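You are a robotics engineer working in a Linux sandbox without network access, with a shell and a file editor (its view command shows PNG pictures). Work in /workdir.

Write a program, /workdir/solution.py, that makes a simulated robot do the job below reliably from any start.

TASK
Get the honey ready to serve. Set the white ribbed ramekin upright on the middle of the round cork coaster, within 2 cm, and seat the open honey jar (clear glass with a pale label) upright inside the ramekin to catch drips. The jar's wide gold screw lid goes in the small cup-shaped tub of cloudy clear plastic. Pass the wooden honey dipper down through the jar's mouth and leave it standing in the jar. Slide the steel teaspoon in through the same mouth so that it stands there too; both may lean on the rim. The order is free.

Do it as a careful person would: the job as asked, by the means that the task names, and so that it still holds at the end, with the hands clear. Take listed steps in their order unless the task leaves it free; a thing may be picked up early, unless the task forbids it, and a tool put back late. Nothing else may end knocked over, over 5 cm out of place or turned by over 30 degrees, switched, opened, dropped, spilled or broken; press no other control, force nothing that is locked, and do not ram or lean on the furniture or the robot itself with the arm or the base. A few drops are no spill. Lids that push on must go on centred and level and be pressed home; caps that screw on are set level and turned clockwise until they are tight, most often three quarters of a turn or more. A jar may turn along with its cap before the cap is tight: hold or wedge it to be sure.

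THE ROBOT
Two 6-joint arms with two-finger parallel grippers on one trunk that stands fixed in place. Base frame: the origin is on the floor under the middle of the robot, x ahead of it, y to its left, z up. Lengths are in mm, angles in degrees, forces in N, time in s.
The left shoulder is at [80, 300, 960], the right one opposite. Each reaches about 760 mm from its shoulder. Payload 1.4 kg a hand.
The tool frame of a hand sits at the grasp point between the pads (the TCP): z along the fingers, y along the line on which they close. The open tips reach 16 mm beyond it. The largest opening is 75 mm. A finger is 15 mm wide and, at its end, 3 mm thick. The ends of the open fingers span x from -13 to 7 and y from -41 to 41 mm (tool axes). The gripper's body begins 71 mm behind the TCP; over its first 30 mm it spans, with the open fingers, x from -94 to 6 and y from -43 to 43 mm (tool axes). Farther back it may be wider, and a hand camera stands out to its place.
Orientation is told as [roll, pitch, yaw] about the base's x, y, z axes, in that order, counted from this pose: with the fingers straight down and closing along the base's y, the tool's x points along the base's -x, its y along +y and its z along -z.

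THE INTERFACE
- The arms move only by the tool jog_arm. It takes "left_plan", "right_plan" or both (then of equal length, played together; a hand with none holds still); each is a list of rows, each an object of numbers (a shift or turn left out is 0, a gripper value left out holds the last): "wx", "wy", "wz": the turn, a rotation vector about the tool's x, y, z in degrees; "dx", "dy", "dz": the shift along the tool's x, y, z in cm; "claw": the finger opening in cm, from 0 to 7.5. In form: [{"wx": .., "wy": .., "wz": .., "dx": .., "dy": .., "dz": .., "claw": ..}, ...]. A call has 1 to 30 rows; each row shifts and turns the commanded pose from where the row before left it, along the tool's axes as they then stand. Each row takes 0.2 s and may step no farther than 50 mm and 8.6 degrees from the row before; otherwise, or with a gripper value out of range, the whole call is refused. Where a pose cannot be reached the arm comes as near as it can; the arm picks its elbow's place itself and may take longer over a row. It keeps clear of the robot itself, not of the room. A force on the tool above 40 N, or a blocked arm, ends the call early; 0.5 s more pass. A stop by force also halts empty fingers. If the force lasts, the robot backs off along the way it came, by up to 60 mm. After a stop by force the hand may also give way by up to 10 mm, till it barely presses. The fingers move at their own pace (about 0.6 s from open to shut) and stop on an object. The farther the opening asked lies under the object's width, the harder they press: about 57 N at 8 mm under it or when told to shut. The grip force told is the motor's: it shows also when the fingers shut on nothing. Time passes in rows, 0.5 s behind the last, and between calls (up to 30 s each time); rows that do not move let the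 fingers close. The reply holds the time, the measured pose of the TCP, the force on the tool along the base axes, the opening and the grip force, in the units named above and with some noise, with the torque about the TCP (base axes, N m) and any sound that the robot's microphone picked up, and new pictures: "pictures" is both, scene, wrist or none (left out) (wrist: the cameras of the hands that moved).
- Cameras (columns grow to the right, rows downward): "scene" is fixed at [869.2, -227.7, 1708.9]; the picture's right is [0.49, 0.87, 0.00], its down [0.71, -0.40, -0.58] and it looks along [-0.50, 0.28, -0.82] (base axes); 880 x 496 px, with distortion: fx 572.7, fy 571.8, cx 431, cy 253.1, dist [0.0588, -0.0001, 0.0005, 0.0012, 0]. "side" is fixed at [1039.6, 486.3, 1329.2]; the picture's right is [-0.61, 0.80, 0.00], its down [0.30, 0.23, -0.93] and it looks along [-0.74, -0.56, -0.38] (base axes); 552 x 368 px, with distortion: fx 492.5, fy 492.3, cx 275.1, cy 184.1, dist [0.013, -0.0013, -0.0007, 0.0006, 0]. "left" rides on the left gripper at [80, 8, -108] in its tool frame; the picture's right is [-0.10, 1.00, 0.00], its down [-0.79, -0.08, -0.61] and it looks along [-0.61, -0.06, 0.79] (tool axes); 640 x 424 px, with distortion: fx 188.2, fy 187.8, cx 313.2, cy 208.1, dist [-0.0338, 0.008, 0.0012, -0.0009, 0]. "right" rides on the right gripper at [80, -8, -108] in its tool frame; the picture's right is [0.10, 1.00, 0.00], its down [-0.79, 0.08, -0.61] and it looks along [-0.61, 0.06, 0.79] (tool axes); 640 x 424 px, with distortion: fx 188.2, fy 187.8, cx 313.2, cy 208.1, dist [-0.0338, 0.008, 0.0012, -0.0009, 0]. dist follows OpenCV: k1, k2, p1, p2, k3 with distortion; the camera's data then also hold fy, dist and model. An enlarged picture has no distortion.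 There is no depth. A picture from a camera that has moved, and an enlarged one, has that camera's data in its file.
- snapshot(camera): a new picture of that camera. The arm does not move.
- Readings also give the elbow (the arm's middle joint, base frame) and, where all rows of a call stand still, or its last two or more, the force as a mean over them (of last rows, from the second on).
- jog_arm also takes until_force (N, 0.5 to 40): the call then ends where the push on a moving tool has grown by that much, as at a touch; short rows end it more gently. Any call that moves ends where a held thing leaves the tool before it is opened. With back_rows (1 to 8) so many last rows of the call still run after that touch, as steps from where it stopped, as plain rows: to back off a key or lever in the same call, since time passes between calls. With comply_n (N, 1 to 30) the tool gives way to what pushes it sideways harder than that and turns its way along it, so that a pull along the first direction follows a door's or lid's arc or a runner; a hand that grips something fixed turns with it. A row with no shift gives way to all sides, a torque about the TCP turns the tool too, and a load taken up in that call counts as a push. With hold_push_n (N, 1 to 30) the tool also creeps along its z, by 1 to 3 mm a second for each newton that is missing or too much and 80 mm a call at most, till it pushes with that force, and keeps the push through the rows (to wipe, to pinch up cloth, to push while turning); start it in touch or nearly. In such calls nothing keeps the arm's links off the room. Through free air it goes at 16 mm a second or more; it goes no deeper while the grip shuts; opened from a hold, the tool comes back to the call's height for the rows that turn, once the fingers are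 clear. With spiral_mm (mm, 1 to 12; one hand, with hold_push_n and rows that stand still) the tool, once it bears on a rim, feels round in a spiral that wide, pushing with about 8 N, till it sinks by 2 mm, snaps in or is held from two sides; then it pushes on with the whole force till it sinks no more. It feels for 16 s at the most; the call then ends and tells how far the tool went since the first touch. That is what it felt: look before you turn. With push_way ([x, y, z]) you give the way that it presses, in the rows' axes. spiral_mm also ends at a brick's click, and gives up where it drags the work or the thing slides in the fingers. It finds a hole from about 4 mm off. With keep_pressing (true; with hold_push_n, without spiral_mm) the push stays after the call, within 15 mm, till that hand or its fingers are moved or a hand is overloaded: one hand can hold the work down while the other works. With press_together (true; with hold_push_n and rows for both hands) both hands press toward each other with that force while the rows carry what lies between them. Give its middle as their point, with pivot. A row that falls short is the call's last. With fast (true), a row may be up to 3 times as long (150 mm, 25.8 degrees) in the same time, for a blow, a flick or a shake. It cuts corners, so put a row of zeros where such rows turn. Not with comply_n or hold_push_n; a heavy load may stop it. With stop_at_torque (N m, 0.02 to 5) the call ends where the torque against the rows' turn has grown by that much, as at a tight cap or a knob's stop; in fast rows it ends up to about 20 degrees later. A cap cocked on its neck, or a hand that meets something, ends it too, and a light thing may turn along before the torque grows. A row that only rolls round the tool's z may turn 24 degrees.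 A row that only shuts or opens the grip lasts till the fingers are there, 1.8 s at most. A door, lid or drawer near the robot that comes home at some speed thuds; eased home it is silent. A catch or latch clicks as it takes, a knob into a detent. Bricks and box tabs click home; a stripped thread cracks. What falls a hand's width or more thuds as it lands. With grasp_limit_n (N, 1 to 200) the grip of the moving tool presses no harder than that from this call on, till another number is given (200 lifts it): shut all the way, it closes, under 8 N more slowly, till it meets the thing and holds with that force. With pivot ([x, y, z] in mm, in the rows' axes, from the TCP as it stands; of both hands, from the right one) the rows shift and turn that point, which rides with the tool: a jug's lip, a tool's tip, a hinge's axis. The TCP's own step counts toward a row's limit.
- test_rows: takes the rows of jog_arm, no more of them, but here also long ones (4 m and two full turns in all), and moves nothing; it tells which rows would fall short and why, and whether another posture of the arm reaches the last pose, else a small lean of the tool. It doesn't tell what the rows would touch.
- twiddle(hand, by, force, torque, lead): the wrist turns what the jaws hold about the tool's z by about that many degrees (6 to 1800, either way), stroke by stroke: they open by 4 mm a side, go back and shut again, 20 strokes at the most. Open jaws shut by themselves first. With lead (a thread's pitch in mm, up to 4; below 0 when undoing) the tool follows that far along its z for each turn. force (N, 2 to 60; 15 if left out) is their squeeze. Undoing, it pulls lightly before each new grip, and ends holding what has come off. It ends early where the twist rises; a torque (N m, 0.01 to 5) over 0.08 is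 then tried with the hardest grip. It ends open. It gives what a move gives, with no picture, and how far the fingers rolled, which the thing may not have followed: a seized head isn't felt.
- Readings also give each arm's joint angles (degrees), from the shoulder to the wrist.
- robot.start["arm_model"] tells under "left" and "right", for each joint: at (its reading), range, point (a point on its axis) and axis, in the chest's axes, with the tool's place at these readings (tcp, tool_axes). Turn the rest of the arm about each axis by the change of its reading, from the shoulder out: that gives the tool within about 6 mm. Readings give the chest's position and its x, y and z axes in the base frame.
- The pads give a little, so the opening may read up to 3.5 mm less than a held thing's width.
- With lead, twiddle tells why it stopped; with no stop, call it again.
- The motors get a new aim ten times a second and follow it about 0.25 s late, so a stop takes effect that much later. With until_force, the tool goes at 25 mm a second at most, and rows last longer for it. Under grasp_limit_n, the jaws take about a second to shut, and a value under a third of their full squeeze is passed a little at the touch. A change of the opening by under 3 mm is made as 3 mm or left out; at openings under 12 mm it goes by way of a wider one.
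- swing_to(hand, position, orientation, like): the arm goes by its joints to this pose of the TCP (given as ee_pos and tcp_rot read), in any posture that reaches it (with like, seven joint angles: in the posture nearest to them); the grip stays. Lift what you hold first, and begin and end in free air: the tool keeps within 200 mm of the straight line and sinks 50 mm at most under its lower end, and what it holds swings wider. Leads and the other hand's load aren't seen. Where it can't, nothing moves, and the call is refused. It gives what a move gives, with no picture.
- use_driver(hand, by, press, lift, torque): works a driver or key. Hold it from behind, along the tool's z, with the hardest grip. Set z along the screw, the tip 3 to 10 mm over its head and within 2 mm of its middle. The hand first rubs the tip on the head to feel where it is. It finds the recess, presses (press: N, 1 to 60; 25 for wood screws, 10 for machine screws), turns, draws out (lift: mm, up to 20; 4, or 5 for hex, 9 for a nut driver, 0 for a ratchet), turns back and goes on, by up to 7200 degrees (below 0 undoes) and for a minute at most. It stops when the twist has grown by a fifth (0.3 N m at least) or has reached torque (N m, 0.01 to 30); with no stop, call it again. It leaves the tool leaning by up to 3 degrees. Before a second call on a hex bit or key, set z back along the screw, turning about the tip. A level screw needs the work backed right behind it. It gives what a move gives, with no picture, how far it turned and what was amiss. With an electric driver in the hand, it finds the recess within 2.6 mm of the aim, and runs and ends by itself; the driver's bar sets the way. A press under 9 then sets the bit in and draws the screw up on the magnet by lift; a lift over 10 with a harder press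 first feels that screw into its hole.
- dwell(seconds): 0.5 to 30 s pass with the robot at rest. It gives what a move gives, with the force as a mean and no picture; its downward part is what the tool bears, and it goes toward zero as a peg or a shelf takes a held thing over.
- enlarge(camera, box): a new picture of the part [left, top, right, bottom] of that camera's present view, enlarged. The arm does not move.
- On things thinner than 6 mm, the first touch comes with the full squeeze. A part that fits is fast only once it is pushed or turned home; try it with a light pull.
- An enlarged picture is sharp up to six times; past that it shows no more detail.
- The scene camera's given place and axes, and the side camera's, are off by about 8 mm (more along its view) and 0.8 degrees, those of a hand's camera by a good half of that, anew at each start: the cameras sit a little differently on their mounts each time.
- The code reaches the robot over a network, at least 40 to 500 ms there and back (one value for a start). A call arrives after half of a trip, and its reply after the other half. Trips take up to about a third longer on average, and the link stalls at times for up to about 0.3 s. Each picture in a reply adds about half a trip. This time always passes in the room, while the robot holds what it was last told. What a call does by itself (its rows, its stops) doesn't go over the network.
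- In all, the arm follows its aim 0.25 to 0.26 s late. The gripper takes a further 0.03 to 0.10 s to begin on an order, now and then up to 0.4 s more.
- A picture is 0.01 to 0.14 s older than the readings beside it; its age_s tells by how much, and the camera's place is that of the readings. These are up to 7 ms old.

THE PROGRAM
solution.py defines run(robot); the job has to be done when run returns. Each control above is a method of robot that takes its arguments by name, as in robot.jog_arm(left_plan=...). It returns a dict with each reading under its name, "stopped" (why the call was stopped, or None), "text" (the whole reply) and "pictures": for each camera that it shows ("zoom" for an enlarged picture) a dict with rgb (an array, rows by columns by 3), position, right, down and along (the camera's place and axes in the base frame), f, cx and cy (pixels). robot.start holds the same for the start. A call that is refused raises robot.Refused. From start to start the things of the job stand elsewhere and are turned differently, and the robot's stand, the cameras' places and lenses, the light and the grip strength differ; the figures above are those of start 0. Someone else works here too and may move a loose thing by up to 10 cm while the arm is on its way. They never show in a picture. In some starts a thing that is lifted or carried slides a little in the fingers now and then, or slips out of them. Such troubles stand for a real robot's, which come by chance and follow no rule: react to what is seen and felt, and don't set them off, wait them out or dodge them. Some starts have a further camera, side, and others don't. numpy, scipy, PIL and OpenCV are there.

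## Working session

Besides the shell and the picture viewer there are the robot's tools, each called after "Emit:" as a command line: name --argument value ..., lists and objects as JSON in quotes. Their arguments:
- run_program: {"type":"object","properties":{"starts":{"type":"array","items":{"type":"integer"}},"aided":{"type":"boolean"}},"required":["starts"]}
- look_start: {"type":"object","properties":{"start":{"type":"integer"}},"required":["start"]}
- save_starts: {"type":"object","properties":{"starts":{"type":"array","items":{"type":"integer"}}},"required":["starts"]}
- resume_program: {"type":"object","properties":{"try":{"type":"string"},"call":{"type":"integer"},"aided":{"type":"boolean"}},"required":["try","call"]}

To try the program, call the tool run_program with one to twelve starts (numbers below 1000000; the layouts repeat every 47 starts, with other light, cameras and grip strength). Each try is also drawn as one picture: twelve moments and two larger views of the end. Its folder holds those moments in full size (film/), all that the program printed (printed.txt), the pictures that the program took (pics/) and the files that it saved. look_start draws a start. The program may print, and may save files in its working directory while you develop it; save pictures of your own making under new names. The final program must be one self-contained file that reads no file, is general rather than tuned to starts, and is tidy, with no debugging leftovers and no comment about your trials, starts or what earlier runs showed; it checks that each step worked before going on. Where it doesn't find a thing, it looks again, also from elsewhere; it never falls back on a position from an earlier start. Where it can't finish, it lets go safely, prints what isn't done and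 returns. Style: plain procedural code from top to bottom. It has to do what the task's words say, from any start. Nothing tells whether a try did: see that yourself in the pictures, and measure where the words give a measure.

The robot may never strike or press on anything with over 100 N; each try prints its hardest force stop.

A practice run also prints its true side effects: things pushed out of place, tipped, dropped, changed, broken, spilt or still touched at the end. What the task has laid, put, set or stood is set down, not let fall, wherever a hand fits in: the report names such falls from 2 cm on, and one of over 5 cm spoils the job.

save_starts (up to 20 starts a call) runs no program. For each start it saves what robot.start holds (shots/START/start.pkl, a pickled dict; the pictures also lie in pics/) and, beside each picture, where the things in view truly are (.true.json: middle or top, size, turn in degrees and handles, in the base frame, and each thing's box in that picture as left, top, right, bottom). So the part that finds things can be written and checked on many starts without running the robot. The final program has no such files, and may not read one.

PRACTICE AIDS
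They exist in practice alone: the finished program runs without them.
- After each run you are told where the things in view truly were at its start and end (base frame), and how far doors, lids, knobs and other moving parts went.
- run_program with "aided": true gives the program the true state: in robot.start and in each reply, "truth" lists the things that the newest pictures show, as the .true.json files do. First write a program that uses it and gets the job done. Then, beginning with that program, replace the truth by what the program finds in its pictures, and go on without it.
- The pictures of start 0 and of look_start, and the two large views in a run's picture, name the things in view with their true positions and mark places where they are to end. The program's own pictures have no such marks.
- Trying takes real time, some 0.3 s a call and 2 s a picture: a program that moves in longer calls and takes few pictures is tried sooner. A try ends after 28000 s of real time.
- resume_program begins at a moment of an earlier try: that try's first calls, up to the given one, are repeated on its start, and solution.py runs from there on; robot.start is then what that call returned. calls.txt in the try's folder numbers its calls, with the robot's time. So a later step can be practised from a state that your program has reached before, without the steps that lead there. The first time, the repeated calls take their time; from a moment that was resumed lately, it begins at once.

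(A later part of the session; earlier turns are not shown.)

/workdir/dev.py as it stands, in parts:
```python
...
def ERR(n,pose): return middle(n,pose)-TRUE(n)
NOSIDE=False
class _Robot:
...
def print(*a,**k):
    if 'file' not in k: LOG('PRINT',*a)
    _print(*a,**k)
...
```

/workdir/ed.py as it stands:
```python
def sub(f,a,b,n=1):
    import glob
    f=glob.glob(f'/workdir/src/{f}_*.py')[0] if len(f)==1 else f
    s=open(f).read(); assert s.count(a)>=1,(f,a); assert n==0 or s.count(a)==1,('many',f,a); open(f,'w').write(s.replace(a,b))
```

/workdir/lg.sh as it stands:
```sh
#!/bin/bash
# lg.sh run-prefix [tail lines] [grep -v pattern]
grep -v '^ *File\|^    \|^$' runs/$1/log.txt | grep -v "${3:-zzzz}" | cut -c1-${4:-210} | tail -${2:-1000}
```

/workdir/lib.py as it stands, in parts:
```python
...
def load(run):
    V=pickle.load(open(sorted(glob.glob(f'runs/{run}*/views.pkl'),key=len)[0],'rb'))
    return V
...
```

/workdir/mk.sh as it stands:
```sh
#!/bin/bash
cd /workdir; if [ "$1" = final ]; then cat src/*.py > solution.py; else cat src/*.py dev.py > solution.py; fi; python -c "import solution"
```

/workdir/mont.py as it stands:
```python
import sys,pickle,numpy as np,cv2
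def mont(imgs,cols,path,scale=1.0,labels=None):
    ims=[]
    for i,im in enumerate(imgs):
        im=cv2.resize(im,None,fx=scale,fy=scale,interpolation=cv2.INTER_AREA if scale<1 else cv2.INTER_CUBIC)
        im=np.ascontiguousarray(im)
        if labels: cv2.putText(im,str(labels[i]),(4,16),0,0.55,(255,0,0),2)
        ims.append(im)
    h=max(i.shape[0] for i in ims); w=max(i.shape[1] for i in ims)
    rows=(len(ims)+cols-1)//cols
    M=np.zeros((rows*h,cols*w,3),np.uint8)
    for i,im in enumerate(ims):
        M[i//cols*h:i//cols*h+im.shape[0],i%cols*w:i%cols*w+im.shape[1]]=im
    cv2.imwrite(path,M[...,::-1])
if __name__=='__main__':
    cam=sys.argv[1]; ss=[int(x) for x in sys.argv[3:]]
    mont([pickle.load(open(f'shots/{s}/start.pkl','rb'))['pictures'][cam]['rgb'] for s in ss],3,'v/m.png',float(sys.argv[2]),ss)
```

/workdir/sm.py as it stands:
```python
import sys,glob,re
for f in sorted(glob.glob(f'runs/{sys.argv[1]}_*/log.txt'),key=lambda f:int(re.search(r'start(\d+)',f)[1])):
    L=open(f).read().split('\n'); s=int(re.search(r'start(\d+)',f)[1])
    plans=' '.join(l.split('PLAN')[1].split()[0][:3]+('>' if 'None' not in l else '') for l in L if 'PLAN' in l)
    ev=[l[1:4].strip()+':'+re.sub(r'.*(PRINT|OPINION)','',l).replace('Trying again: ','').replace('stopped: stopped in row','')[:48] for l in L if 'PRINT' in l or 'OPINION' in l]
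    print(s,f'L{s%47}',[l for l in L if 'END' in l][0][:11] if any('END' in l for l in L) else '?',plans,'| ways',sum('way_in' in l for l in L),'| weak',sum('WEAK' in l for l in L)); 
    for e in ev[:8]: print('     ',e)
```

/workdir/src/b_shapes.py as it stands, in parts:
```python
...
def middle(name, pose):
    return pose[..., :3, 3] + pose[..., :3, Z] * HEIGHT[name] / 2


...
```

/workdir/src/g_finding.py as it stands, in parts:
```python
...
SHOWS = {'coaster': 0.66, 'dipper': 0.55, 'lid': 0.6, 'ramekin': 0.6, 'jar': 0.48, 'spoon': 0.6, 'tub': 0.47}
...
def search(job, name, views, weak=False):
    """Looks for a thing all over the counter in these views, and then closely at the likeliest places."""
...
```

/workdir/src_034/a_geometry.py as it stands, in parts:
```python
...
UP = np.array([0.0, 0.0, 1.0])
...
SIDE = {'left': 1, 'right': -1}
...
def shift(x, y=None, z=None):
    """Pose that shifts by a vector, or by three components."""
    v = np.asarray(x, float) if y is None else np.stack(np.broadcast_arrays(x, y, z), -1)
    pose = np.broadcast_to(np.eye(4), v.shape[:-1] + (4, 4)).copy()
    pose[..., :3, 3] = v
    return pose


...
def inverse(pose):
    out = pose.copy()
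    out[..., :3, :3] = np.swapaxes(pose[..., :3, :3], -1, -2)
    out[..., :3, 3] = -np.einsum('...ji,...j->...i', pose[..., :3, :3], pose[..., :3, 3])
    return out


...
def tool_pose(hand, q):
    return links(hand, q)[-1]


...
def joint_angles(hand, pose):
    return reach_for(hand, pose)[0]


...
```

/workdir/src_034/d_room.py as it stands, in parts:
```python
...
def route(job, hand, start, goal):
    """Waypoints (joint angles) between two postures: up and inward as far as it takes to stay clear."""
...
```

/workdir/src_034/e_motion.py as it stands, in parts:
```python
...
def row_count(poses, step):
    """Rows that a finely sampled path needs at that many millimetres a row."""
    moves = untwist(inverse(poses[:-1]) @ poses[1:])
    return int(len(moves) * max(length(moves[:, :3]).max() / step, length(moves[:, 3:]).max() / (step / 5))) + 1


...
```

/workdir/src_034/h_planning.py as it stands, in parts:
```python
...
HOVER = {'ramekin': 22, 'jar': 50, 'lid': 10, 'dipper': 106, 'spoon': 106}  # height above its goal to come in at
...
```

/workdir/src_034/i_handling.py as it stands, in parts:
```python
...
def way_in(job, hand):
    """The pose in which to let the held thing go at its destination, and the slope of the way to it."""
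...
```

Emit:
run_program --starts '[48,49,68,73,40,41,42,44,45,50,82,47]' --aided true

```text
start 48: the program ran to its end; ended at 713 s after 513 calls; force stops 0; side effects: none; picture: runs/034_start48/film.png
truly, at the start (base frame, mm): ramekin middle [651.0, -302.0, 923.0], turned -146.0 degrees; coaster middle [726.0, -164.0, 903.0], turned 175.0 degrees; honey jar middle [528.0, -119.0, 948.0], turned 70.0 degrees; lid middle [560.0, 10.0, 907.0], turned -90.0 degrees; clear plastic tub middle [715.0, -20.0, 936.0], turned -36.0 degrees; honey dipper middle [521.0, -264.0, 912.0], turned -87.0 degrees; honey jar top [528.0, -119.0, 904.0], turned 70.0 degrees; teaspoon middle [635.0, 255.0, 907.0], turned 35.0 degrees; parsley sprig middle [762.0, -478.0, 909.0], turned 94.0 degrees; parsley sprig middle [812.0, -435.0, 909.0], turned 86.0 degrees
truly, at the end (base frame, mm): ramekin middle [722.0, -163.0, 929.0], turned -164.0 degrees; coaster middle [726.0, -164.0, 903.0], turned 175.0 degrees; honey jar middle [723.0, -166.0, 962.0], turned 59.0 degrees; lid middle [716.0, -21.0, 911.0], turned -88.0 degrees; clear plastic tub middle [716.0, -21.0, 936.0], turned -36.0 degrees; honey dipper middle [729.0, -162.0, 984.0], turned -171.0 degrees; honey jar top [723.0, -166.0, 918.0], turned 59.0 degrees; teaspoon middle [724.0, -162.0, 980.0], turned -80.0 degrees
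Trying again: the left arm stopped: stopped in row 16 (left hand): the held thing left the tool; the commanded pose is now the measured one.
Trying again: the fingers missed the spoon.

start 49: the program ran to its end; ended at 581 s after 526 calls; force stops 0; side effects: none; picture: runs/034_start49/film.png
truly, at the start (base frame, mm): ramekin middle [662.0, -315.0, 923.0], turned 75.0 degrees; coaster middle [691.0, -116.0, 903.0], turned -132.0 degrees; honey jar middle [516.0, -103.0, 948.0], turned -127.0 degrees; lid middle [560.0, 10.0, 907.0], turned -90.0 degrees; clear plastic tub middle [685.0, 77.0, 936.0], turned 46.0 degrees; honey dipper middle [542.0, -236.0, 912.0], turned 69.0 degrees; honey jar top [516.0, -103.0, 904.0], turned -127.0 degrees; teaspoon middle [671.0, 184.0, 907.0], turned -177.0 degrees; parsley sprig middle [762.0, -478.0, 909.0], turned 94.0 degrees; parsley sprig middle [812.0, -435.0, 909.0], turned 86.0 degrees
truly, at the end (base frame, mm): ramekin middle [684.0, -118.0, 929.0], turned 104.0 degrees; coaster middle [691.0, -116.0, 903.0], turned -132.0 degrees; honey jar middle [687.0, -118.0, 962.0], turned -133.0 degrees; lid middle [687.0, 77.0, 917.0], turned -87.0 degrees; clear plastic tub middle [687.0, 77.0, 936.0], turned 47.0 degrees; honey dipper middle [686.0, -106.0, 986.0], turned -98.0 degrees; honey jar top [687.0, -118.0, 918.0], turned -133.0 degrees; teaspoon middle [684.0, -113.0, 979.0], turned -72.0 degrees

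start 68: the program ran to its end; ended at 858 s after 513 calls; force stops 0; side effects: none; picture: runs/034_start68/film.png
truly, at the start (base frame, mm): ramekin middle [637.0, -191.0, 923.0], turned -178.0 degrees; coaster middle [686.0, -67.0, 903.0], turned 109.0 degrees; honey jar middle [515.0, -8.0, 948.0], turned 89.0 degrees; lid middle [560.0, 110.0, 907.0], turned -90.0 degrees; clear plastic tub middle [708.0, 96.0, 936.0], turned -180.0 degrees; honey dipper middle [594.0, -58.0, 912.0], turned -90.0 degrees; honey jar top [515.0, -8.0, 904.0], turned 89.0 degrees; teaspoon middle [692.0, 249.0, 907.0], turned 57.0 degrees; parsley sprig middle [812.0, -335.0, 909.0], turned 86.0 degrees
truly, at the end (base frame, mm): ramekin middle [683.0, -69.0, 929.0], turned -179.0 degrees; coaster middle [686.0, -67.0, 903.0], turned 109.0 degrees; honey jar middle [682.0, -70.0, 962.0], turned 77.0 degrees; lid middle [708.0, 96.0, 920.0], turned -90.0 degrees; clear plastic tub middle [708.0, 96.0, 936.0], turned -180.0 degrees; honey dipper middle [680.0, -63.0, 984.0], turned -106.0 degrees; honey jar top [682.0, -70.0, 918.0], turned 77.0 degrees; teaspoon middle [678.0, -83.0, 985.0], turned 19.0 degrees

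start 73: the program ran to its end; ended at 626 s after 543 calls; force stops 0; side effects: none; picture: runs/034_start73/film.png
truly, at the start (base frame, mm): ramekin middle [635.0, -176.0, 923.0], turned -162.0 degrees; coaster middle [691.0, 72.0, 903.0], turned 78.0 degrees; honey jar middle [519.0, -1.0, 948.0], turned 8.0 degrees; lid middle [560.0, 110.0, 907.0], turned -90.0 degrees; clear plastic tub middle [726.0, 244.0, 936.0], turned 82.0 degrees; honey dipper middle [514.0, -241.0, 912.0], turned 72.0 degrees; honey jar top [519.0, -1.0, 904.0], turned 8.0 degrees; teaspoon middle [522.0, 287.0, 907.0], turned 86.0 degrees; parsley sprig middle [762.0, -378.0, 909.0], turned 94.0 degrees; parsley sprig middle [812.0, -335.0, 909.0], turned 86.0 degrees
truly, at the end (base frame, mm): ramekin middle [694.0, 75.0, 929.0], turned -126.0 degrees; coaster middle [691.0, 72.0, 903.0], turned 78.0 degrees; honey jar middle [696.0, 76.0, 962.0], turned 26.0 degrees; lid middle [726.0, 242.0, 911.0], turned -71.0 degrees; clear plastic tub middle [726.0, 242.0, 936.0], turned 82.0 degrees; honey dipper middle [693.0, 87.0, 984.0], turned -89.0 degrees; honey jar top [696.0, 76.0, 918.0], turned 26.0 degrees; teaspoon middle [717.0, 74.0, 988.0], turned -73.0 degrees
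Trying again: the right arm stopped: stopped in row 11 (right hand): the held thing left the tool; the commanded pose is now the measured one.
Trying again: the left arm stopped: stopped in row 1 (left hand): the held thing left the tool; the commanded pose is now the measured one.

start 40: the program ran to its end; ended at 533 s after 468 calls; force stops 0; side effects: none; picture: runs/034_start40/film.png
truly, at the start (base frame, mm): ramekin middle [600.0, -132.0, 923.0], turned -143.0 degrees; coaster middle [569.0, 84.0, 903.0], turned -17.0 degrees; honey jar middle [408.0, 32.0, 948.0], turned 91.0 degrees; lid middle [460.0, 160.0, 907.0], turned -90.0 degrees; clear plastic tub middle [610.0, 222.0, 936.0], turned -50.0 degrees; honey dipper middle [430.0, -61.0, 912.0], turned -150.0 degrees; honey jar top [408.0, 32.0, 904.0], turned 91.0 degrees; teaspoon middle [469.0, 406.0, 907.0], turned 10.0 degrees; parsley sprig middle [662.0, -328.0, 909.0], turned 94.0 degrees; parsley sprig middle [712.0, -285.0, 909.0], turned 86.0 degrees
truly, at the end (base frame, mm): ramekin middle [569.0, 81.0, 929.0], turned -124.0 degrees; coaster middle [569.0, 84.0, 903.0], turned -17.0 degrees; honey jar middle [570.0, 82.0, 962.0], turned 103.0 degrees; lid middle [610.0, 221.0, 911.0], turned -76.0 degrees; clear plastic tub middle [610.0, 222.0, 936.0], turned -50.0 degrees; honey dipper middle [563.0, 88.0, 984.0], turned -97.0 degrees; honey jar top [570.0, 82.0, 918.0], turned 103.0 degrees; teaspoon middle [564.0, 77.0, 980.0], turned -8.0 degrees

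start 41: the program ran to its end; ended at 656 s after 494 calls; force stops 0; side effects: none; picture: runs/034_start41/film.png
truly, at the start (base frame, mm): ramekin middle [594.0, -182.0, 923.0], turned 27.0 degrees; coaster middle [586.0, -37.0, 903.0], turned -87.0 degrees; honey jar middle [425.0, 13.0, 948.0], turned -35.0 degrees; lid middle [460.0, 110.0, 907.0], turned -90.0 degrees; clear plastic tub middle [623.0, 114.0, 936.0], turned 134.0 degrees; honey dipper middle [434.0, -239.0, 912.0], turned -3.0 degrees; honey jar top [425.0, 13.0, 904.0], turned -35.0 degrees; teaspoon middle [564.0, 252.0, 907.0], turned 76.0 degrees; parsley sprig middle [662.0, -378.0, 909.0], turned 94.0 degrees; parsley sprig middle [712.0, -335.0, 909.0], turned 86.0 degrees
truly, at the end (base frame, mm): ramekin middle [589.0, -40.0, 929.0], turned 58.0 degrees; coaster middle [586.0, -37.0, 903.0], turned -87.0 degrees; honey jar middle [590.0, -40.0, 962.0], turned -40.0 degrees; lid middle [623.0, 114.0, 918.0], turned -83.0 degrees; clear plastic tub middle [623.0, 114.0, 936.0], turned 134.0 degrees; honey dipper middle [593.0, -34.0, 984.0], turned -125.0 degrees; honey jar top [590.0, -40.0, 918.0], turned -40.0 degrees; teaspoon middle [608.0, -49.0, 987.0], turned 76.0 degrees

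start 42: the program ran to its end; ended at 859 s after 581 calls; force stops 0; side effects: none; picture: runs/034_start42/film.png
truly, at the start (base frame, mm): ramekin middle [543.0, -213.0, 923.0], turned 78.0 degrees; coaster middle [574.0, -75.0, 903.0], turned 113.0 degrees; honey jar middle [420.0, -39.0, 948.0], turned 132.0 degrees; lid middle [410.0, 110.0, 907.0], turned -90.0 degrees; clear plastic tub middle [514.0, 112.0, 936.0], turned -79.0 degrees; honey dipper middle [369.0, -275.0, 912.0], turned -45.0 degrees; honey jar top [420.0, -39.0, 904.0], turned 132.0 degrees; teaspoon middle [456.0, 315.0, 907.0], turned 50.0 degrees; parsley sprig middle [612.0, -378.0, 909.0], turned 94.0 degrees
truly, at the end (base frame, mm): ramekin middle [576.0, -76.0, 929.0], turned 92.0 degrees; coaster middle [574.0, -75.0, 903.0], turned 113.0 degrees; honey jar middle [578.0, -74.0, 962.0], turned 124.0 degrees; lid middle [514.0, 112.0, 911.0], turned -81.0 degrees; clear plastic tub middle [514.0, 112.0, 936.0], turned -79.0 degrees; honey dipper middle [582.0, -69.0, 981.0], turned -82.0 degrees; honey jar top [578.0, -74.0, 918.0], turned 124.0 degrees; teaspoon middle [582.0, -75.0, 980.0], turned -179.0 degrees; parsley sprig middle [612.0, -378.0, 909.0], turned 94.0 degrees
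Trying again: the right arm stopped: stopped in row 5 (right hand): the held thing left the tool; the commanded pose is now the measured one.
Trying again: the right arm stopped: stopped in row 10 (right hand): the held thing left the tool; the commanded pose is now the measured one.

start 44: the program ran to its end; ended at 620 s after 476 calls; force stops 0; side effects: none; picture: runs/034_start44/film.png
truly, at the start (base frame, mm): ramekin middle [617.0, -255.0, 923.0], turned 58.0 degrees; coaster middle [570.0, -110.0, 903.0], turned -134.0 degrees; honey jar middle [430.0, -138.0, 948.0], turned -64.0 degrees; lid middle [460.0, 60.0, 907.0], turned -90.0 degrees; clear plastic tub middle [580.0, 98.0, 936.0], turned 121.0 degrees; honey dipper middle [424.0, -305.0, 911.0], turned -29.0 degrees; honey jar top [430.0, -138.0, 904.0], turned -64.0 degrees; teaspoon middle [448.0, 231.0, 907.0], turned -88.0 degrees; parsley sprig middle [662.0, -428.0, 909.0], turned 94.0 degrees; parsley sprig middle [712.0, -385.0, 909.0], turned 86.0 degrees
truly, at the end (base frame, mm): ramekin middle [574.0, -114.0, 929.0], turned 90.0 degrees; coaster middle [570.0, -110.0, 903.0], turned -134.0 degrees; honey jar middle [576.0, -115.0, 962.0], turned -70.0 degrees; lid middle [580.0, 98.0, 914.0], turned -79.0 degrees; clear plastic tub middle [580.0, 98.0, 936.0], turned 121.0 degrees; honey dipper middle [572.0, -105.0, 985.0], turned -111.0 degrees; honey jar top [576.0, -115.0, 918.0], turned -70.0 degrees; teaspoon middle [569.0, -115.0, 979.0], turned -19.0 degrees
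Trying again: the ramekin is no longer where it was.

start 45: the program ran to its end; ended at 482 s after 407 calls; force stops 0; side effects: none; picture: runs/034_start45/film.png
truly, at the start (base frame, mm): ramekin middle [528.0, -136.0, 923.0], turned 168.0 degrees; coaster middle [609.0, -1.0, 903.0], turned 177.0 degrees; honey jar middle [484.0, 33.0, 948.0], turned 47.0 degrees; lid middle [460.0, 160.0, 907.0], turned -90.0 degrees; clear plastic tub middle [596.0, 253.0, 936.0], turned -53.0 degrees; honey dipper middle [459.0, -218.0, 912.0], turned 178.0 degrees; honey jar top [484.0, 33.0, 904.0], turned 47.0 degrees; teaspoon middle [456.0, 353.0, 907.0], turned 79.0 degrees; parsley sprig middle [662.0, -328.0, 909.0], turned 94.0 degrees; parsley sprig middle [712.0, -285.0, 909.0], turned 86.0 degrees
truly, at the end (base frame, mm): ramekin middle [614.0, -5.0, 929.0], turned 180.0 degrees; coaster middle [609.0, -1.0, 903.0], turned 177.0 degrees; honey jar middle [616.0, -3.0, 962.0], turned 35.0 degrees; lid middle [597.0, 253.0, 911.0], turned -78.0 degrees; clear plastic tub middle [596.0, 253.0, 936.0], turned -53.0 degrees; honey dipper middle [623.0, -3.0, 984.0], turned -131.0 degrees; honey jar top [616.0, -3.0, 918.0], turned 35.0 degrees; teaspoon middle [618.0, -7.0, 980.0], turned 137.0 degrees

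start 50: the program ran to its end; ended at 705 s after 520 calls; force stops 0; side effects: none; picture: runs/034_start50/film.png
truly, at the start (base frame, mm): ramekin middle [706.0, -158.0, 923.0], turned -177.0 degrees; coaster middle [645.0, -24.0, 903.0], turned 6.0 degrees; honey jar middle [514.0, -5.0, 948.0], turned 4.0 degrees; lid middle [560.0, 110.0, 907.0], turned -90.0 degrees; clear plastic tub middle [722.0, 104.0, 936.0], turned -82.0 degrees; honey dipper middle [587.0, -288.0, 912.0], turned -129.0 degrees; honey jar top [514.0, -5.0, 904.0], turned 4.0 degrees; teaspoon middle [555.0, 350.0, 907.0], turned 30.0 degrees; parsley sprig middle [762.0, -378.0, 909.0], turned 94.0 degrees; parsley sprig middle [812.0, -335.0, 909.0], turned 86.0 degrees
truly, at the end (base frame, mm): ramekin middle [644.0, -24.0, 929.0], turned -164.0 degrees; coaster middle [645.0, -24.0, 903.0], turned 6.0 degrees; honey jar middle [645.0, -22.0, 962.0], turned -2.0 degrees; lid middle [721.0, 104.0, 911.0], turned -82.0 degrees; clear plastic tub middle [721.0, 105.0, 936.0], turned -82.0 degrees; honey dipper middle [649.0, -19.0, 983.0], turned -93.0 degrees; honey jar top [645.0, -22.0, 918.0], turned -2.0 degrees; teaspoon middle [648.0, -23.0, 980.0], turned 155.0 degrees
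Trying again: the dipper is no longer where it was.

start 82: the program ran to its end; ended at 730 s after 529 calls; force stops 0; side effects: none; picture: runs/034_start82/film.png
truly, at the start (base frame, mm): ramekin middle [566.0, -204.0, 923.0], turned -36.0 degrees; coaster middle [618.0, -66.0, 903.0], turned 93.0 degrees; honey jar middle [436.0, 10.0, 948.0], turned 2.0 degrees; lid middle [460.0, 110.0, 907.0], turned -90.0 degrees; clear plastic tub middle [614.0, 137.0, 936.0], turned -171.0 degrees; honey dipper middle [438.0, -146.0, 912.0], turned 91.0 degrees; honey jar top [436.0, 10.0, 904.0], turned 2.0 degrees; teaspoon middle [426.0, 289.0, 907.0], turned -109.0 degrees; parsley sprig middle [662.0, -378.0, 909.0], turned 94.0 degrees; parsley sprig middle [712.0, -335.0, 909.0], turned 86.0 degrees
truly, at the end (base frame, mm): ramekin middle [616.0, -66.0, 929.0], turned -27.0 degrees; coaster middle [618.0, -66.0, 903.0], turned 93.0 degrees; honey jar middle [619.0, -64.0, 962.0], turned -16.0 degrees; lid middle [614.0, 137.0, 911.0], turned -93.0 degrees; clear plastic tub middle [614.0, 137.0, 936.0], turned -172.0 degrees; honey dipper middle [610.0, -55.0, 985.0], turned -76.0 degrees; honey jar top [619.0, -64.0, 918.0], turned -16.0 degrees; teaspoon middle [613.0, -65.0, 979.0], turned 2.0 degrees
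Trying again: the left arm stopped: stopped in row 13 (left hand): the held thing left the tool; the commanded pose is now the measured one.
Trying again: the spoon has moved.
Trying again: the right arm stopped: stopped in row 5 (right hand): the held thing left the tool; the commanded pose is now the measured one.

start 47: the program ran to its end; ended at 798 s after 536 calls; force stops 0; side effects: teaspoon on the floor; picture: runs/034_start47/film.png
truly, at the start (base frame, mm): ramekin middle [545.0, -221.0, 923.0], turned -89.0 degrees; coaster middle [589.0, -43.0, 903.0], turned 84.0 degrees; honey jar middle [467.0, 15.0, 948.0], turned 106.0 degrees; lid middle [460.0, 110.0, 907.0], turned -90.0 degrees; clear plastic tub middle [621.0, 129.0, 936.0], turned 76.0 degrees; honey dipper middle [451.0, -108.0, 912.0], turned 179.0 degrees; honey jar top [467.0, 15.0, 904.0], turned 106.0 degrees; teaspoon middle [547.0, 266.0, 907.0], turned 125.0 degrees; parsley sprig middle [662.0, -378.0, 909.0], turned 94.0 degrees; parsley sprig middle [712.0, -335.0, 909.0], turned 86.0 degrees
truly, at the end (base frame, mm): ramekin middle [594.0, -40.0, 929.0], turned -75.0 degrees; coaster middle [589.0, -43.0, 903.0], turned 84.0 degrees; honey jar middle [596.0, -42.0, 962.0], turned 95.0 degrees; lid middle [621.0, 129.0, 911.0], turned -75.0 degrees; clear plastic tub middle [621.0, 129.0, 936.0], turned 77.0 degrees; honey dipper middle [601.0, -37.0, 985.0], turned -118.0 degrees; honey jar top [596.0, -42.0, 918.0], turned 95.0 degrees; teaspoon middle [293.0, -47.0, 5.0], turned 97.0 degrees
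Trying again: the right arm stopped: stopped in row 7 (right hand): the held thing left the tool; the commanded pose is now the measured one.
Not done: the spoon is not at the jar.
```

```bash
cd /workdir; python3 sm.py 034; ./lg.sh 034_start47 1000 'steps\|seat\|search\|look_round' 190 | awk '/PLAN spoon/{p=1} p' | head -60
```

```text
40 L40 [468  527]  lid ram jar dip spo> spo | ways 6 | weak 1
41 L41 [494  647]  lid ram jar dip> dip spo> spo | ways 5 | weak 1
42 L42 [581  840]  lid ram jar dip spo> spo spo spo | ways 8 | weak 1
      329: -0.29
      410: the right arm  5 (right hand): the held thing l
      488: the right arm  10 (right hand): the held thing 
44 L44 [476  611]  lid ram ram jar dip> dip spo | ways 5 | weak 1
      147: the ramekin is no longer where it was.
45 L45 [407  476]  lid ram jar dip spo | ways 6 | weak 1
47 L0 [536  793]  lid ram jar dip spo> spo | ways 5 | weak 2
      374: the right arm  7 (right hand): the held thing l
      536: Not done: the spoon is not at the jar.
48 L1 [513  704]  lid ram jar dip spo> spo> spo> spo | ways 5 | weak 1
      346: the left arm  16 (left hand): the held thing le
      375: the fingers missed the spoon.
49 L2 [526  573]  lid ram jar dip spo> spo> spo | ways 5 | weak 1
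50 L3 [520  695]  lid ram jar dip> dip dip spo> spo | ways 5 | weak 1
      318: the dipper is no longer where it was.
68 L21 [513  844]  lid ram jar dip> dip spo> spo> spo | ways 5 | weak 1
73 L26 [543  621]  lid ram> ram> ram ram jar dip> dip spo | ways 8 | weak 1
      157: the right arm  11 (right hand): the held thing 
      226: the left arm  1 (left hand): the held thing lef
82 L35 [529  715]  lid ram jar dip spo> spo> spo> spo spo | ways 5 | weak 1
      340: the left arm  13 (left hand): the held thing le
      358: the spoon has moved.
      431: the right arm  5 (right hand): the held thing l
[310  474] PLAN spoon left cost 14.6 tilt 20.38 held [-9.7  0.3 13.4] stop [460.  30.]
[311  491]  fingers 26 -> 26.1 0.0
[313  496]  settle 1 miss [-0.3 -0.2  0.5] trim [0. 0. 0.]
[314  496] look_at left spoon spo0.73 seen-map [-0.6 -0.5 -0.3] err [-2.8 -3.1  0. ]
[315  499]  settle 1 miss [ 0.4 -0.9  1. ] trim [0. 0. 0.]
[323  509]  touch 8 at 0.01 miss [-0.5  0.3 -0. ] F [4.1 0.9 7.5]
[324  510]  fingers 14 -> 14.4 0.6
[325  512]  touch 1 at 1.13 miss [ 2.8  2.4 -1.1] F [6.3 0.9 9.9]
[326  513]  fingers 0 -> 4.7 35.2
[327  515]  settle 1 miss [1.7 0.8 0.7] trim [-0.1  0.1 -0. ]
[329  521]  settle 1 miss [2.2 0.1 0.2] trim [-0.1  0.1 -0. ]
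[335  528]  touch 6 at 2.21 miss [ 0.5  0.4 -2.2] F [ 4.6 -2.6  6.2]
[337  531]  fingers 26 -> 25.7 0.0
[338  533]  settle 1 miss [ 0.4 -0.7  3.1] trim [ 0.  -0.  -0.1]
[346  538] home lid True 0.76 relerr [ 0.2  0.5 -2.1] true rel [  0.   0. -25.] 0
[350  538] home dipper True 0.4 relerr [ 3.   1.3 -0.3] true rel [ 5.  5. 23.] 79
[351  538] look_at scene spoon spo0.68 seen-map [-0. -0. -0.] err [-2.8 -2.   0. ]
[351  538] PLAN spoon right cost 4.06 tilt 20.0 held [ -7.8   0.  -49.1] stop None
[352  549]  fingers 26 -> 25.4 0.1
[355  560]  settle 1 miss [0.6 1.2 0.3] trim [0. 0. 0.]
[356  560] look_at right spoon spo0.84 seen-map [-0.4  0.1 -0.3] err [-5.3 -2.9  0. ]
[358  563]  settle 2 miss [0.6 0.7 1.6] trim [-0.1 -0.1  0. ]
[366  574]  touch 8 at -0.96 miss [-0.5 -0.5  1. ] F [6.8 1.1 6.9]
[367  575]  fingers 14 -> 14.4 0.5
[369  578]  touch 2 at 1.1 miss [ 3.2  0.3 -1.1] F [ 0.3 -2.   7.4]
[370  579]  fingers 0 -> 7.8 32.5
[371  581]  settle 1 miss [1.5 2.8 4.7] trim [-0.2 -0.   0.2]
[372  581]  in_hand 0.78 change [ 0.3 -0.6  1.7  2.3 -1.6 -5. ] err [-4.6 -3.8  0.6] tilt 88.55 12 w 7.8
[372  581]  way_in tip [-22.8  -3.    4. ] axis [ -8.1   0.3 -99.7] way [ 20.2   5.8 100. ]
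[374  590] STOPPED stopped in row 7 (right hand): the held thing left the tool; the commanded pose is now the measured one
[374  592] PRINT Trying again: the right arm stopped: stopped in row 7 (right hand): the held thing left the tool; the commanded pose is now the measured one.
[375  592] SOUND ['heard: thud, thud']
[375  594]  fingers 26 -> 26.1 0.0
[383  599] home lid True 0.75 relerr [-0.1  0.2 -2.4] true rel [  0.   0. -25.] 0
[387  599] home dipper True 0.39 relerr [2.9 1.5 0.6] true rel [ 5.  5. 23.] 79
[396  599] home spoon False 0.22 relerr  true rel [-303.   -5. -957.] 155
[536  793] PRINT Not done: the spoon is not at the jar.
[536  793] END real 1078.54 pics 278
```

```bash
cd /workdir && grep -h WEAK runs/034_start4[015]/log.txt | cut -c1-150; cat > t37.py <<'E'
from lib import *
run=sys.argv[1]; c=int(sys.argv[2])
Q=pickle.load(open(f'runs/{run}/q.pkl','rb')); V=load(run)
d=[d for d in V if d['call']<=c][-1]
for cc,hand,held,aim,lead,tr,read,n in Q:
    if c-4<=cc<=c+3:
        P=tool_pose(hand,read); print(cc,hand,held,n,'tcp',P[:3,3].round(),'z',P[:3,Z].round(2),'y',P[:3,Y].round(2),'thing',middle(held,P@d['in_hand']).round() if held else '', 'axis',(P@d['in_hand'])[:3,Z].round(2))
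print({n:p[:3,3].round().tolist() for n,p in d['places'].items()})
E
python3 t37.py 034_start47 374; sed -n 372,377p runs/034_start47/calls.txt
```

```text
[ 87  160] search coaster WEAK scene True ['coa0.89'] [3.2 4.3 0. ]
[ 95  182] search coaster WEAK scene True ['coa0.91'] [-3.5 -2.4 -0. ]
[ 87  163] search coaster WEAK scene True ['coa0.93'] [ 12.2 -18.9   0. ]
371 right spoon 5 tcp [468. -15. 941.] z [-0.03  0.37 -0.93] y [0.99 0.12 0.02] thing [462.  32. 931.] axis [-0.12  0.99  0.01]
376 right None 22 tcp [ 275. -318. 1195.] z [ 0.79  0.36 -0.5 ] y [-0.62  0.44 -0.65] thing  axis [ 0.3  -0.63 -0.71]
{'dipper': [599.0, -39.0, 985.0], 'lid': [619.0, 127.0, 902.0], 'ramekin': [589.0, -43.0, 906.0], 'jar': [591.0, -45.0, 914.0], 'spoon': [459.0, 29.0, 907.0], 'tub': [619.0, 126.0, 900.0], 'coaster': [584.0, -46.0, 900.0]}
372 581.3 s enlarge
373 589.6 s jog_arm
374 592.3 s jog_arm
375 593.8 s jog_arm
376 599.2 s jog_arm
377 600.3 s swing_to
```

View /workdir/runs/034_start47/film.png

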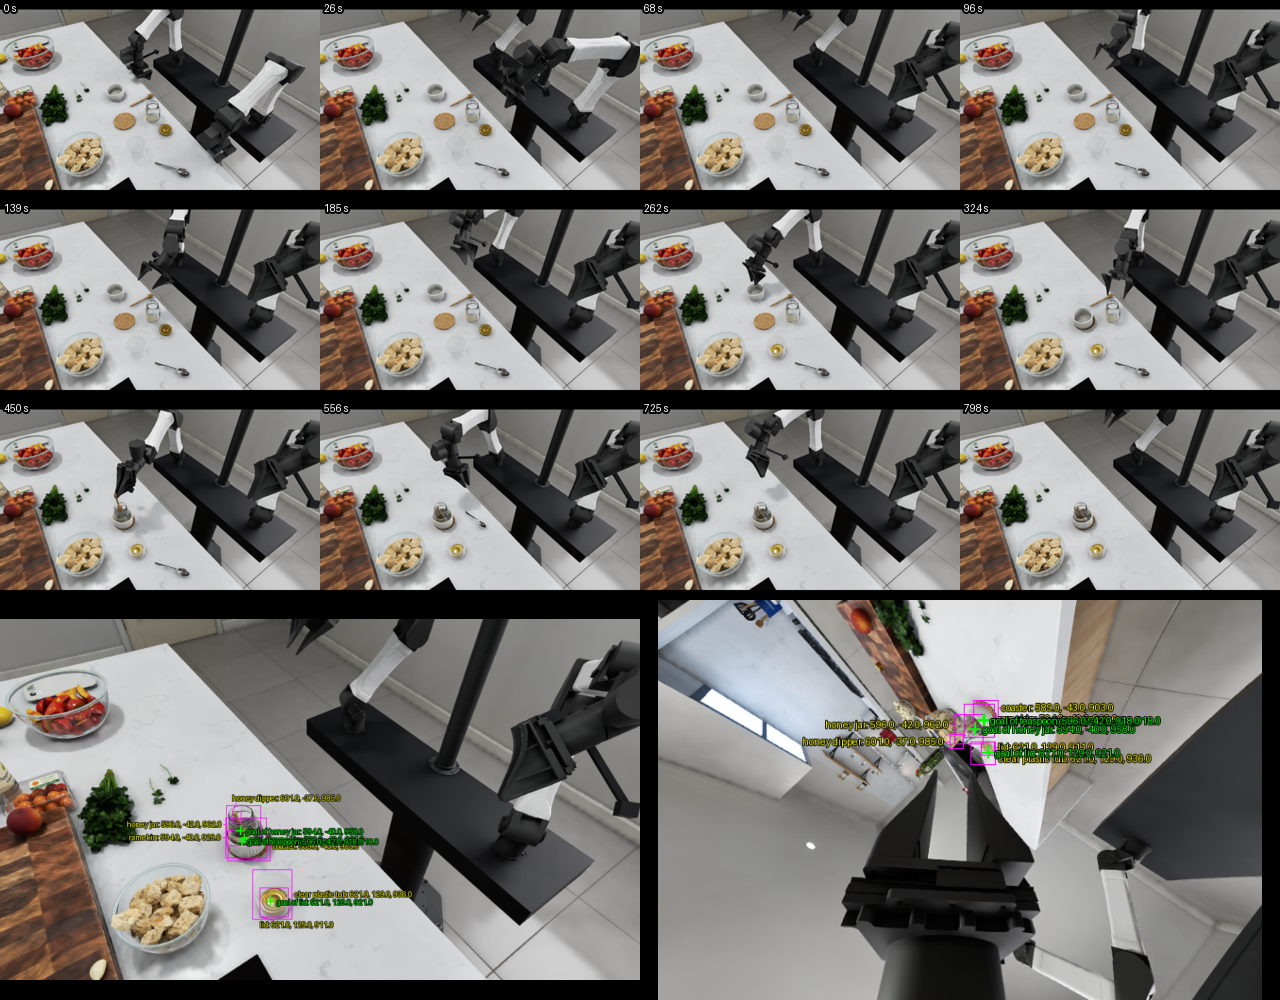

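```bash
cd /workdir && python3 - <<'E'
from ed import sub
sub('g','if best_score < max(SHOWS[name], 0.62):','if best is None or best_score < max(SHOWS[name], 0.62):')
E
cat > t38.py <<'E'
from lib import *
run=sys.argv[1]; c=int(sys.argv[2]); hand=sys.argv[3]
V=load(run); d=[d for d in V if d['call']<=c][-1]
m=np.array([p[:2,3] for p in V[[i for i,v in enumerate(V) if len(v['places'])==7][0]]['places'].values()])
job=SimpleNamespace(places=d['places'],held=d['held'],in_hand=d['in_hand'],done=d['done'],reply={h+'_width':d['width'][h] for h in SIDE},known_counter=(m.min(0)-[12,60],m.max(0)+[30,60]))
print(job.known_counter)
end,way=way_in(job,hand); goal=shift(UP*6)@shift(way*HOVER[job.held])@end@inverse(job.in_hand)
path=[joint_angles(hand,d['tools'][hand])]
for q in route(job,hand,path[0],joint_angles(hand,goal)):
    count=row_count(tool_pose(hand,np.linspace(path[-1],q,20)),22); path+=[*np.linspace(path[-1],q,count+1)[1:],q]
for i,q in enumerate(path):
    P=tool_pose(hand,q)@job.in_hand
    if i%3==0 or i==len(path)-1: print(i,P[:3,3].round(),P[:3,Z].round(2))
E
python3 t38.py 034_start47 374 right
```

```text
(array([ 435.95, -283.76]), array([650.12, 323.98]))
0 [457.  26. 926.] [-0.14  0.99 -0.  ]
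3 [456.  24. 936.] [-0.28  0.96 -0.06]
6 [457.  20. 946.] [-0.39  0.91 -0.15]
9 [460.  15. 956.] [-0.48  0.84 -0.27]
12 [466.   7. 966.] [-0.53  0.75 -0.4 ]
15 [473.  -1. 978.] [-0.54  0.66 -0.53]
18 [482. -12. 993.] [-0.51  0.55 -0.66]
21 [ 492.  -23. 1010.] [-0.45  0.44 -0.77]
24 [ 502.  -36. 1030.] [-0.37  0.33 -0.87]
27 [ 512.  -51. 1054.] [-0.27  0.21 -0.94]
30 [ 520.  -66. 1081.] [-0.16  0.09 -0.98]
33 [ 524.  -77. 1100.] [-0.08  0.01 -1.  ]
36 [ 570.  -54. 1106.] [-0.08  0.01 -1.  ]
39 [ 596.  -42. 1100.] [-0.08  0.01 -1.  ]
```

```bash
cd /workdir && cat > t39.py <<'E'
import glob,re
n=0
for f in sorted(glob.glob('runs/02[3-9]*/log.txt')+glob.glob('runs/034*/log.txt')):
    L=[l for l in open(f).read().split('\n') if l.startswith('[')]; name=None; n+=1
    for i,l in enumerate(L):
        if 'PLAN' in l: name=l.split('PLAN')[1].split()[0]+('>' if 'None' not in l else '')
        if 'fingers 0 ->' in l: t0=float(l[4:9]); c0=int(l[1:4]); i0=i
        if 'STOPPED' in l and 'left the tool' in l or 'is not in the fingers' in l:
            steps=[re.sub(r'\[.*?\]','',x,1).split()[0] for x in L[i0+1:i]]
            later=[x for x in L[i+1:i+25] if 'home '+name.strip('>') in x or 'search '+name.strip('>') in x][:1]
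            print(f[5:-8],name,re.search(r'row \d+|$',l)[0],'calls',int(l[1:4])-c0,' '.join(s for s in steps if s not in('steps','seat'))[:70],'|',later[0][10:45] if later else '')
print(n)
E
python3 t39.py
```

```text
023_start5 dipper row 4 calls 3 settle in_hand way_in |  search dipper scene True ['dip0.88
023_start5 spoon> row 9 calls 3 settle in_hand |  search spoon scene True ['spo0.70'
023_start5 spoon row 4 calls 1  |  search spoon scene True ['spo0.85'
023_start5 spoon row 1 calls 38 settle in_hand way_in settle in_hand settle line_up settle line_up set |  search spoon scene False ['spo0.33
023_start7 spoon row 23 calls 3 settle in_hand way_in |  search spoon scene False ['spo0.08
026_start13 spoon row 14 calls 3 settle in_hand way_in |  search spoon scene False ['spo0.51
026_start16 spoon row 29 calls 38 settle in_hand way_in settle in_hand settle line_up settle touch in_ha |  search spoon scene False ['spo0.00
027_start18 dipper row 5 calls 3 settle in_hand way_in |  search dipper  scene True ['dip0.8
027_start18 spoon> row 5 calls 1  |  search spoon  scene True ['spo0.77
027_start18 spoon  calls 5 settle in_hand way_in settle |  search spoon  scene False ['spo0.6
028_start25 spoon row 4 calls 1  |  search spoon  scene True ['spo0.72/workdir/t39.py:9: DeprecationWarning: 'count' is passed as positional argument
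  steps=[re.sub(r'\[.*?\]','',x,1).split()[0] for x in L[i0+1:i]]
Traceback (most recent call last):
  File "/workdir/t39.py", line 7, in <module>
    if 'fingers 0 ->' in l: t0=float(l[4:9]); c0=int(l[1:4]); i0=i
                               ~~~~~^^^^^^^^
ValueError: could not convert string to float: '6 157'
```

```bash
cd /workdir && sed -i "s/t0=float(l\[4:9\]); c0=int(l\[1:4\])/c0=int(l[1:].split()[0])/; s/int(l\[1:4\])-c0/int(l[1:].split()[0])-c0/; s/,x,1)/,x,count=1)/" t39.py && python3 t39.py | tail -n +12
```

```text
029_start2 ramekin row 5 calls 4 settle way_in |  search ramekin  scene True ['ram0.
029_start2 jar row 9 calls 4 settle way_in |  search jar  scene False ['jar0.15'
029_start21 spoon row 2 calls 34 settle in_hand way_in settle in_hand settle line_up settle line_up set |  search spoon  scene False ['spo0.2
034_start42 spoon row 5 calls 3 settle in_hand way_in |  search spoon  scene False ['spo0.1
034_start42 spoon row 10 calls 3 settle in_hand way_in |  search spoon  scene True ['spo0.71
034_start47 spoon row 7 calls 4 settle in_hand way_in |  search spoon  scene False ['spo0.2
034_start48 spoon> row 16 calls 2 settle |  search spoon  scene True ['spo0.74
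034_start73 ramekin> row 11 calls 4 settle |  search ramekin  scene True ['ram0.
034_start73 ramekin row 1 calls 3 settle way_in |  search ramekin  scene True ['ram0.
034_start82 spoon> row 13 calls 2 settle |  search spoon  scene True ['spo0.68
034_start82 spoon row 5 calls 1  |  search spoon  scene True ['spo0.66
64
```

```bash
cd /workdir && ./lg.sh 034_start73 1000 'steps\|seat\|search\|look_round\|home\|look_at\|fingers' 150 | awk '/PLAN ramekin/{n++} /PLAN jar/{n=0} n>=4' ; for s in 40 45 42; do echo == $s; grep -A40 way_in runs/034_start$s/log.txt | grep -v 'steps\|seat\|search\|look_round\|home\|look_at\|fingers' | awk '/PLAN/{n=0;buf=""} {buf=buf"\n"substr($0,1,150)} /way_in/{n++; if(n==2) print buf}'; done
```

```text
[240  317] PLAN ramekin left cost 3.34 tilt 51.0 held [  0. -41.  39.] stop None
[243  328]  settle 1 miss [ 0.5 -0.5  0.3] trim [0. 0. 0.]
[246  330]  settle 2 miss [-1.7  0.4 -1.1] trim [-0.  -0.3 -0.2]
[247  332]  settle 1 miss [ 0.2 -1.   0.6] trim [-0.  -0.3 -0.2]
[250  336]  settle 2 miss [ 2.5 -1.1  3.2] trim [-0.8 -1.1 -0.6]
[250  336]  way_in tip [-3.1  1.8 10.7] axis [-9.1  5.2 99.5] way [  0.   0. 100.]
[252  340]  settle 1 miss [ 3.4  0.4 -0.1] trim [-0.8 -1.1 -0.6]
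[256  343]  settle 4 miss [ 0.7 -0.8  2.8] trim [-0.2 -1.6 -1.6]
[259  343]  line_up 6.51 score 0.68 pre [-1.7  4.8  3.7] relerr [-0.3 -0.2 -0.4] tilt 3.79 5
[261  346]  settle 2 miss [-1.4 -0.2  3.8] trim [-0.7 -1.6 -1.5]
[264  346]  line_up 2.57 score 0.68 pre [0.2 1.1 1.7] relerr [-0.2  0.6 -0.6] tilt 6.22 7
[266  348]  settle 2 miss [-0.8  0.4  0.3] trim [-0.9 -1.5 -1.4]
[270  352]  touch 4 at 1.75 miss [-0.1  0.7 -1.8] F [ 4.6 -0.9 -0.6]
[275  358]  settle 3 miss [-1.7 -0.3 -6.8] trim [-0.2  0.1 -0.4]
== 40

[255  305] PLAN dipper right cost 6.56 tilt 17.15 held [-10.3   0.7 -41.2] stop None
[258  320]  settle 1 miss [ 1.6  0.3 -0.2] trim [0. 0. 0.]
[260  322]  settle 1 miss [0.2 0.4 1.3] trim [0. 0. 0.]
[267  328]  touch 7 at 1.63 miss [-0.8 -0.8 -1.6] F [7.4 3.7 5.9]
[269  332]  settle 1 miss [-0.3  0.1 -3.1] trim [-0.  0. -0.]
[270  332]  in_hand 0.83 change [ 0.3  0.8  1.  -0.3  1.7  0.1] err [ 0.6  0.5 -2.2] tilt 88.85 1 w 7.6
[270  332]  way_in tip [ -6.5 -15.3   4. ] axis [-14.5 -28.6 -94.7] way [  7.4  19.  100. ]
[272  340]  settle 1 miss [-0.3  2.9  1.1] trim [-0.  0. -0.]
[273  340]  in_hand 0.66 change [ 2.4  0.7  0.   0.1  0.5 -0.2] err [6.8 5.5 1.4] tilt 161.58 73 w 7.6
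[274  341]  settle 1 miss [-0.9  1.3  0.7] trim [-0.  0. -0.]
[277  341]  line_up 4.62 score 0.94 pre [2.5 3.6 1.5] relerr [ 2.5  2.5 -0.9] tilt 157.63 72
[279  344]  settle 2 miss [-0.8  0.7  1.9] trim [-0.4 -0.  -0.1]
[282  344]  line_up 0.98 score 0.93 pre [2.7 2.2 0.4] relerr [ 2.2  2.3 -0.5] tilt 160.9 76
[284  346]  settle 2 miss [0.  0.4 3. ] trim [-0.5 -0.1 -0.1]
[292  356]  touch 8 at 49.7 miss [ -3.4 -10.1 -49.7] F [1.2 1.2 2.4]
[293  356]  in_hand 0.48 change [ 0. -0.  0.  0.  0.  0.] err [ 9.1  4.  -1.9] tilt 161.59 76 w 7.6
[295  358]  in_hand 0.7 change [ 2.1 -0.4 -4.  -0.2 -0.1 -0.5] err [8.4 8.2 1.6] tilt 161.86 77 w 7.6
[295  358]  way_in tip [ -6.9 -15.8   4. ] axis [-15.7 -29.8 -94.2] way [  6.8  18.1 100. ]
== 45

[323  391] PLAN spoon left cost 3.94 tilt 10.0 held [ -8.3   0.  -47.1] stop None
[326  404]  settle 1 miss [ 2.2 -0.5  0.8] trim [0. 0. 0.]
[328  406]  settle 1 miss [ 0.1 -0.2  0.8] trim [0. 0. 0.]
[336  414]  touch 8 at -0.2 miss [ 0.2 -0.6  0.2] F [ 4.8 -3.   9.1]
[338  416]  touch 1 at 1.65 miss [ 5.7 -1.6 -1.7] F [-0.5 -2.2  9.7]
[340  419]  settle 1 miss [1.7 0.6 3. ] trim [-0.1  0.1  0. ]
[341  419]  in_hand 0.88 change [2.6 3.1 1.1 1.4 0.7 1.5] err [ 23.4 -10.6  -3.3] tilt 90.89 3 w 7.9
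[341  419]  way_in tip [-15.6  13.6   4. ] axis [ -4.5   5.4 -99.8] way [ 16.2 -12.  100. ]
[344  429]  settle 1 miss [ 1.2 -2.1 -0.6] trim [-0.1  0.1  0. ]
[345  429]  in_hand 0.73 change [-0.   0.7 -0.7 -0.1  0.4  0.3] err [ 11.9 -17.4   5.1] tilt 175.91 86 w 7.9
[347  431]  settle 2 miss [ 0.8 -0.7 -0.4] trim [ 0.1 -0.1 -0.3]
[350  431]  line_up 5.65 score 0.75 pre [1.9 1.8 5.2] relerr [-2.   0.2  0.8] tilt 175.98 86
[353  431]  way_in tip [-16.1  12.7   4. ] axis [ -3.7   5.4 -99.8] way [ 16.1 -10.8 100. ]
== 42

[194  311] PLAN jar right cost 0.03 tilt 56.0 held [ 0.   0.  92.9] stop None
[197  332]  settle 1 miss [ 0.5 -0.  -0.1] trim [0. 0. 0.]
[199  335]  settle 1 miss [-0.1  0.6 -1.2] trim [0. 0. 0.]
[200  336]  settle 1 miss [1.  0.  3.7] trim [0. 0. 0.]
[202  339]  settle 2 miss [-0.5 -0.7  1.2] trim [-0.1 -0.2 -0.1]
[205  344]  settle 2 miss [1.6 2.4 3.4] trim [-0.6 -0.9 -0.6]
[205  344]  way_in tip [0. 0. 8.] axis [  0.   0. 100.] way [  0.   0. 100.]
[207  350]  settle 1 miss [2.9 1.8 3.4] trim [-0.6 -0.9 -0.6]
[210  353]  settle 3 miss [ 0.6 -0.1 -0.3] trim [-0.3 -1.2 -1.3]
[213  353]  line_up 3.63 score 0.59 pre [ 4.7 -2.7  0.3] relerr [ 1.8 -1.1  0. ] tilt 0.57 1
[215  358]  settle 2 miss [-0.4 -0.1  0.1] trim [-0.3 -1.3 -1.6]
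[218  358]  line_up 3.05 score 0.61 pre [ 2.6 -2.7 -0.1] relerr [0.4 0.3 1.4] tilt 1.41 1
[222  364]  settle 4 miss [-1.1 -0.4  1.3] trim [-0.5 -0.8 -1.1]
[225  364]  line_up 2.43 score 0.57 pre [1.3 1.4 1.7] relerr [ 1.8 -1.   1.8] tilt 0.51 1
[230  373]  settle 5 miss [0.6 0.7 1.6] trim [-1.5 -1.3 -1.4]
[231  374]  touch 1 at 51.61 miss [ -1.9  -1.3 -51.6] F [5.7 2.  0.7]
[232  375]  way_in tip [0. 0. 8.] axis [  0.   0. 100.] way [  0.   0. 100.]
```

```bash
cd /workdir && sed -i 's/^NOSIDE=False/NOSIDE=True/' dev.py && ./mk.sh && rm -rf src_035 && cp -r src src_035
```

```text
(no output)
```

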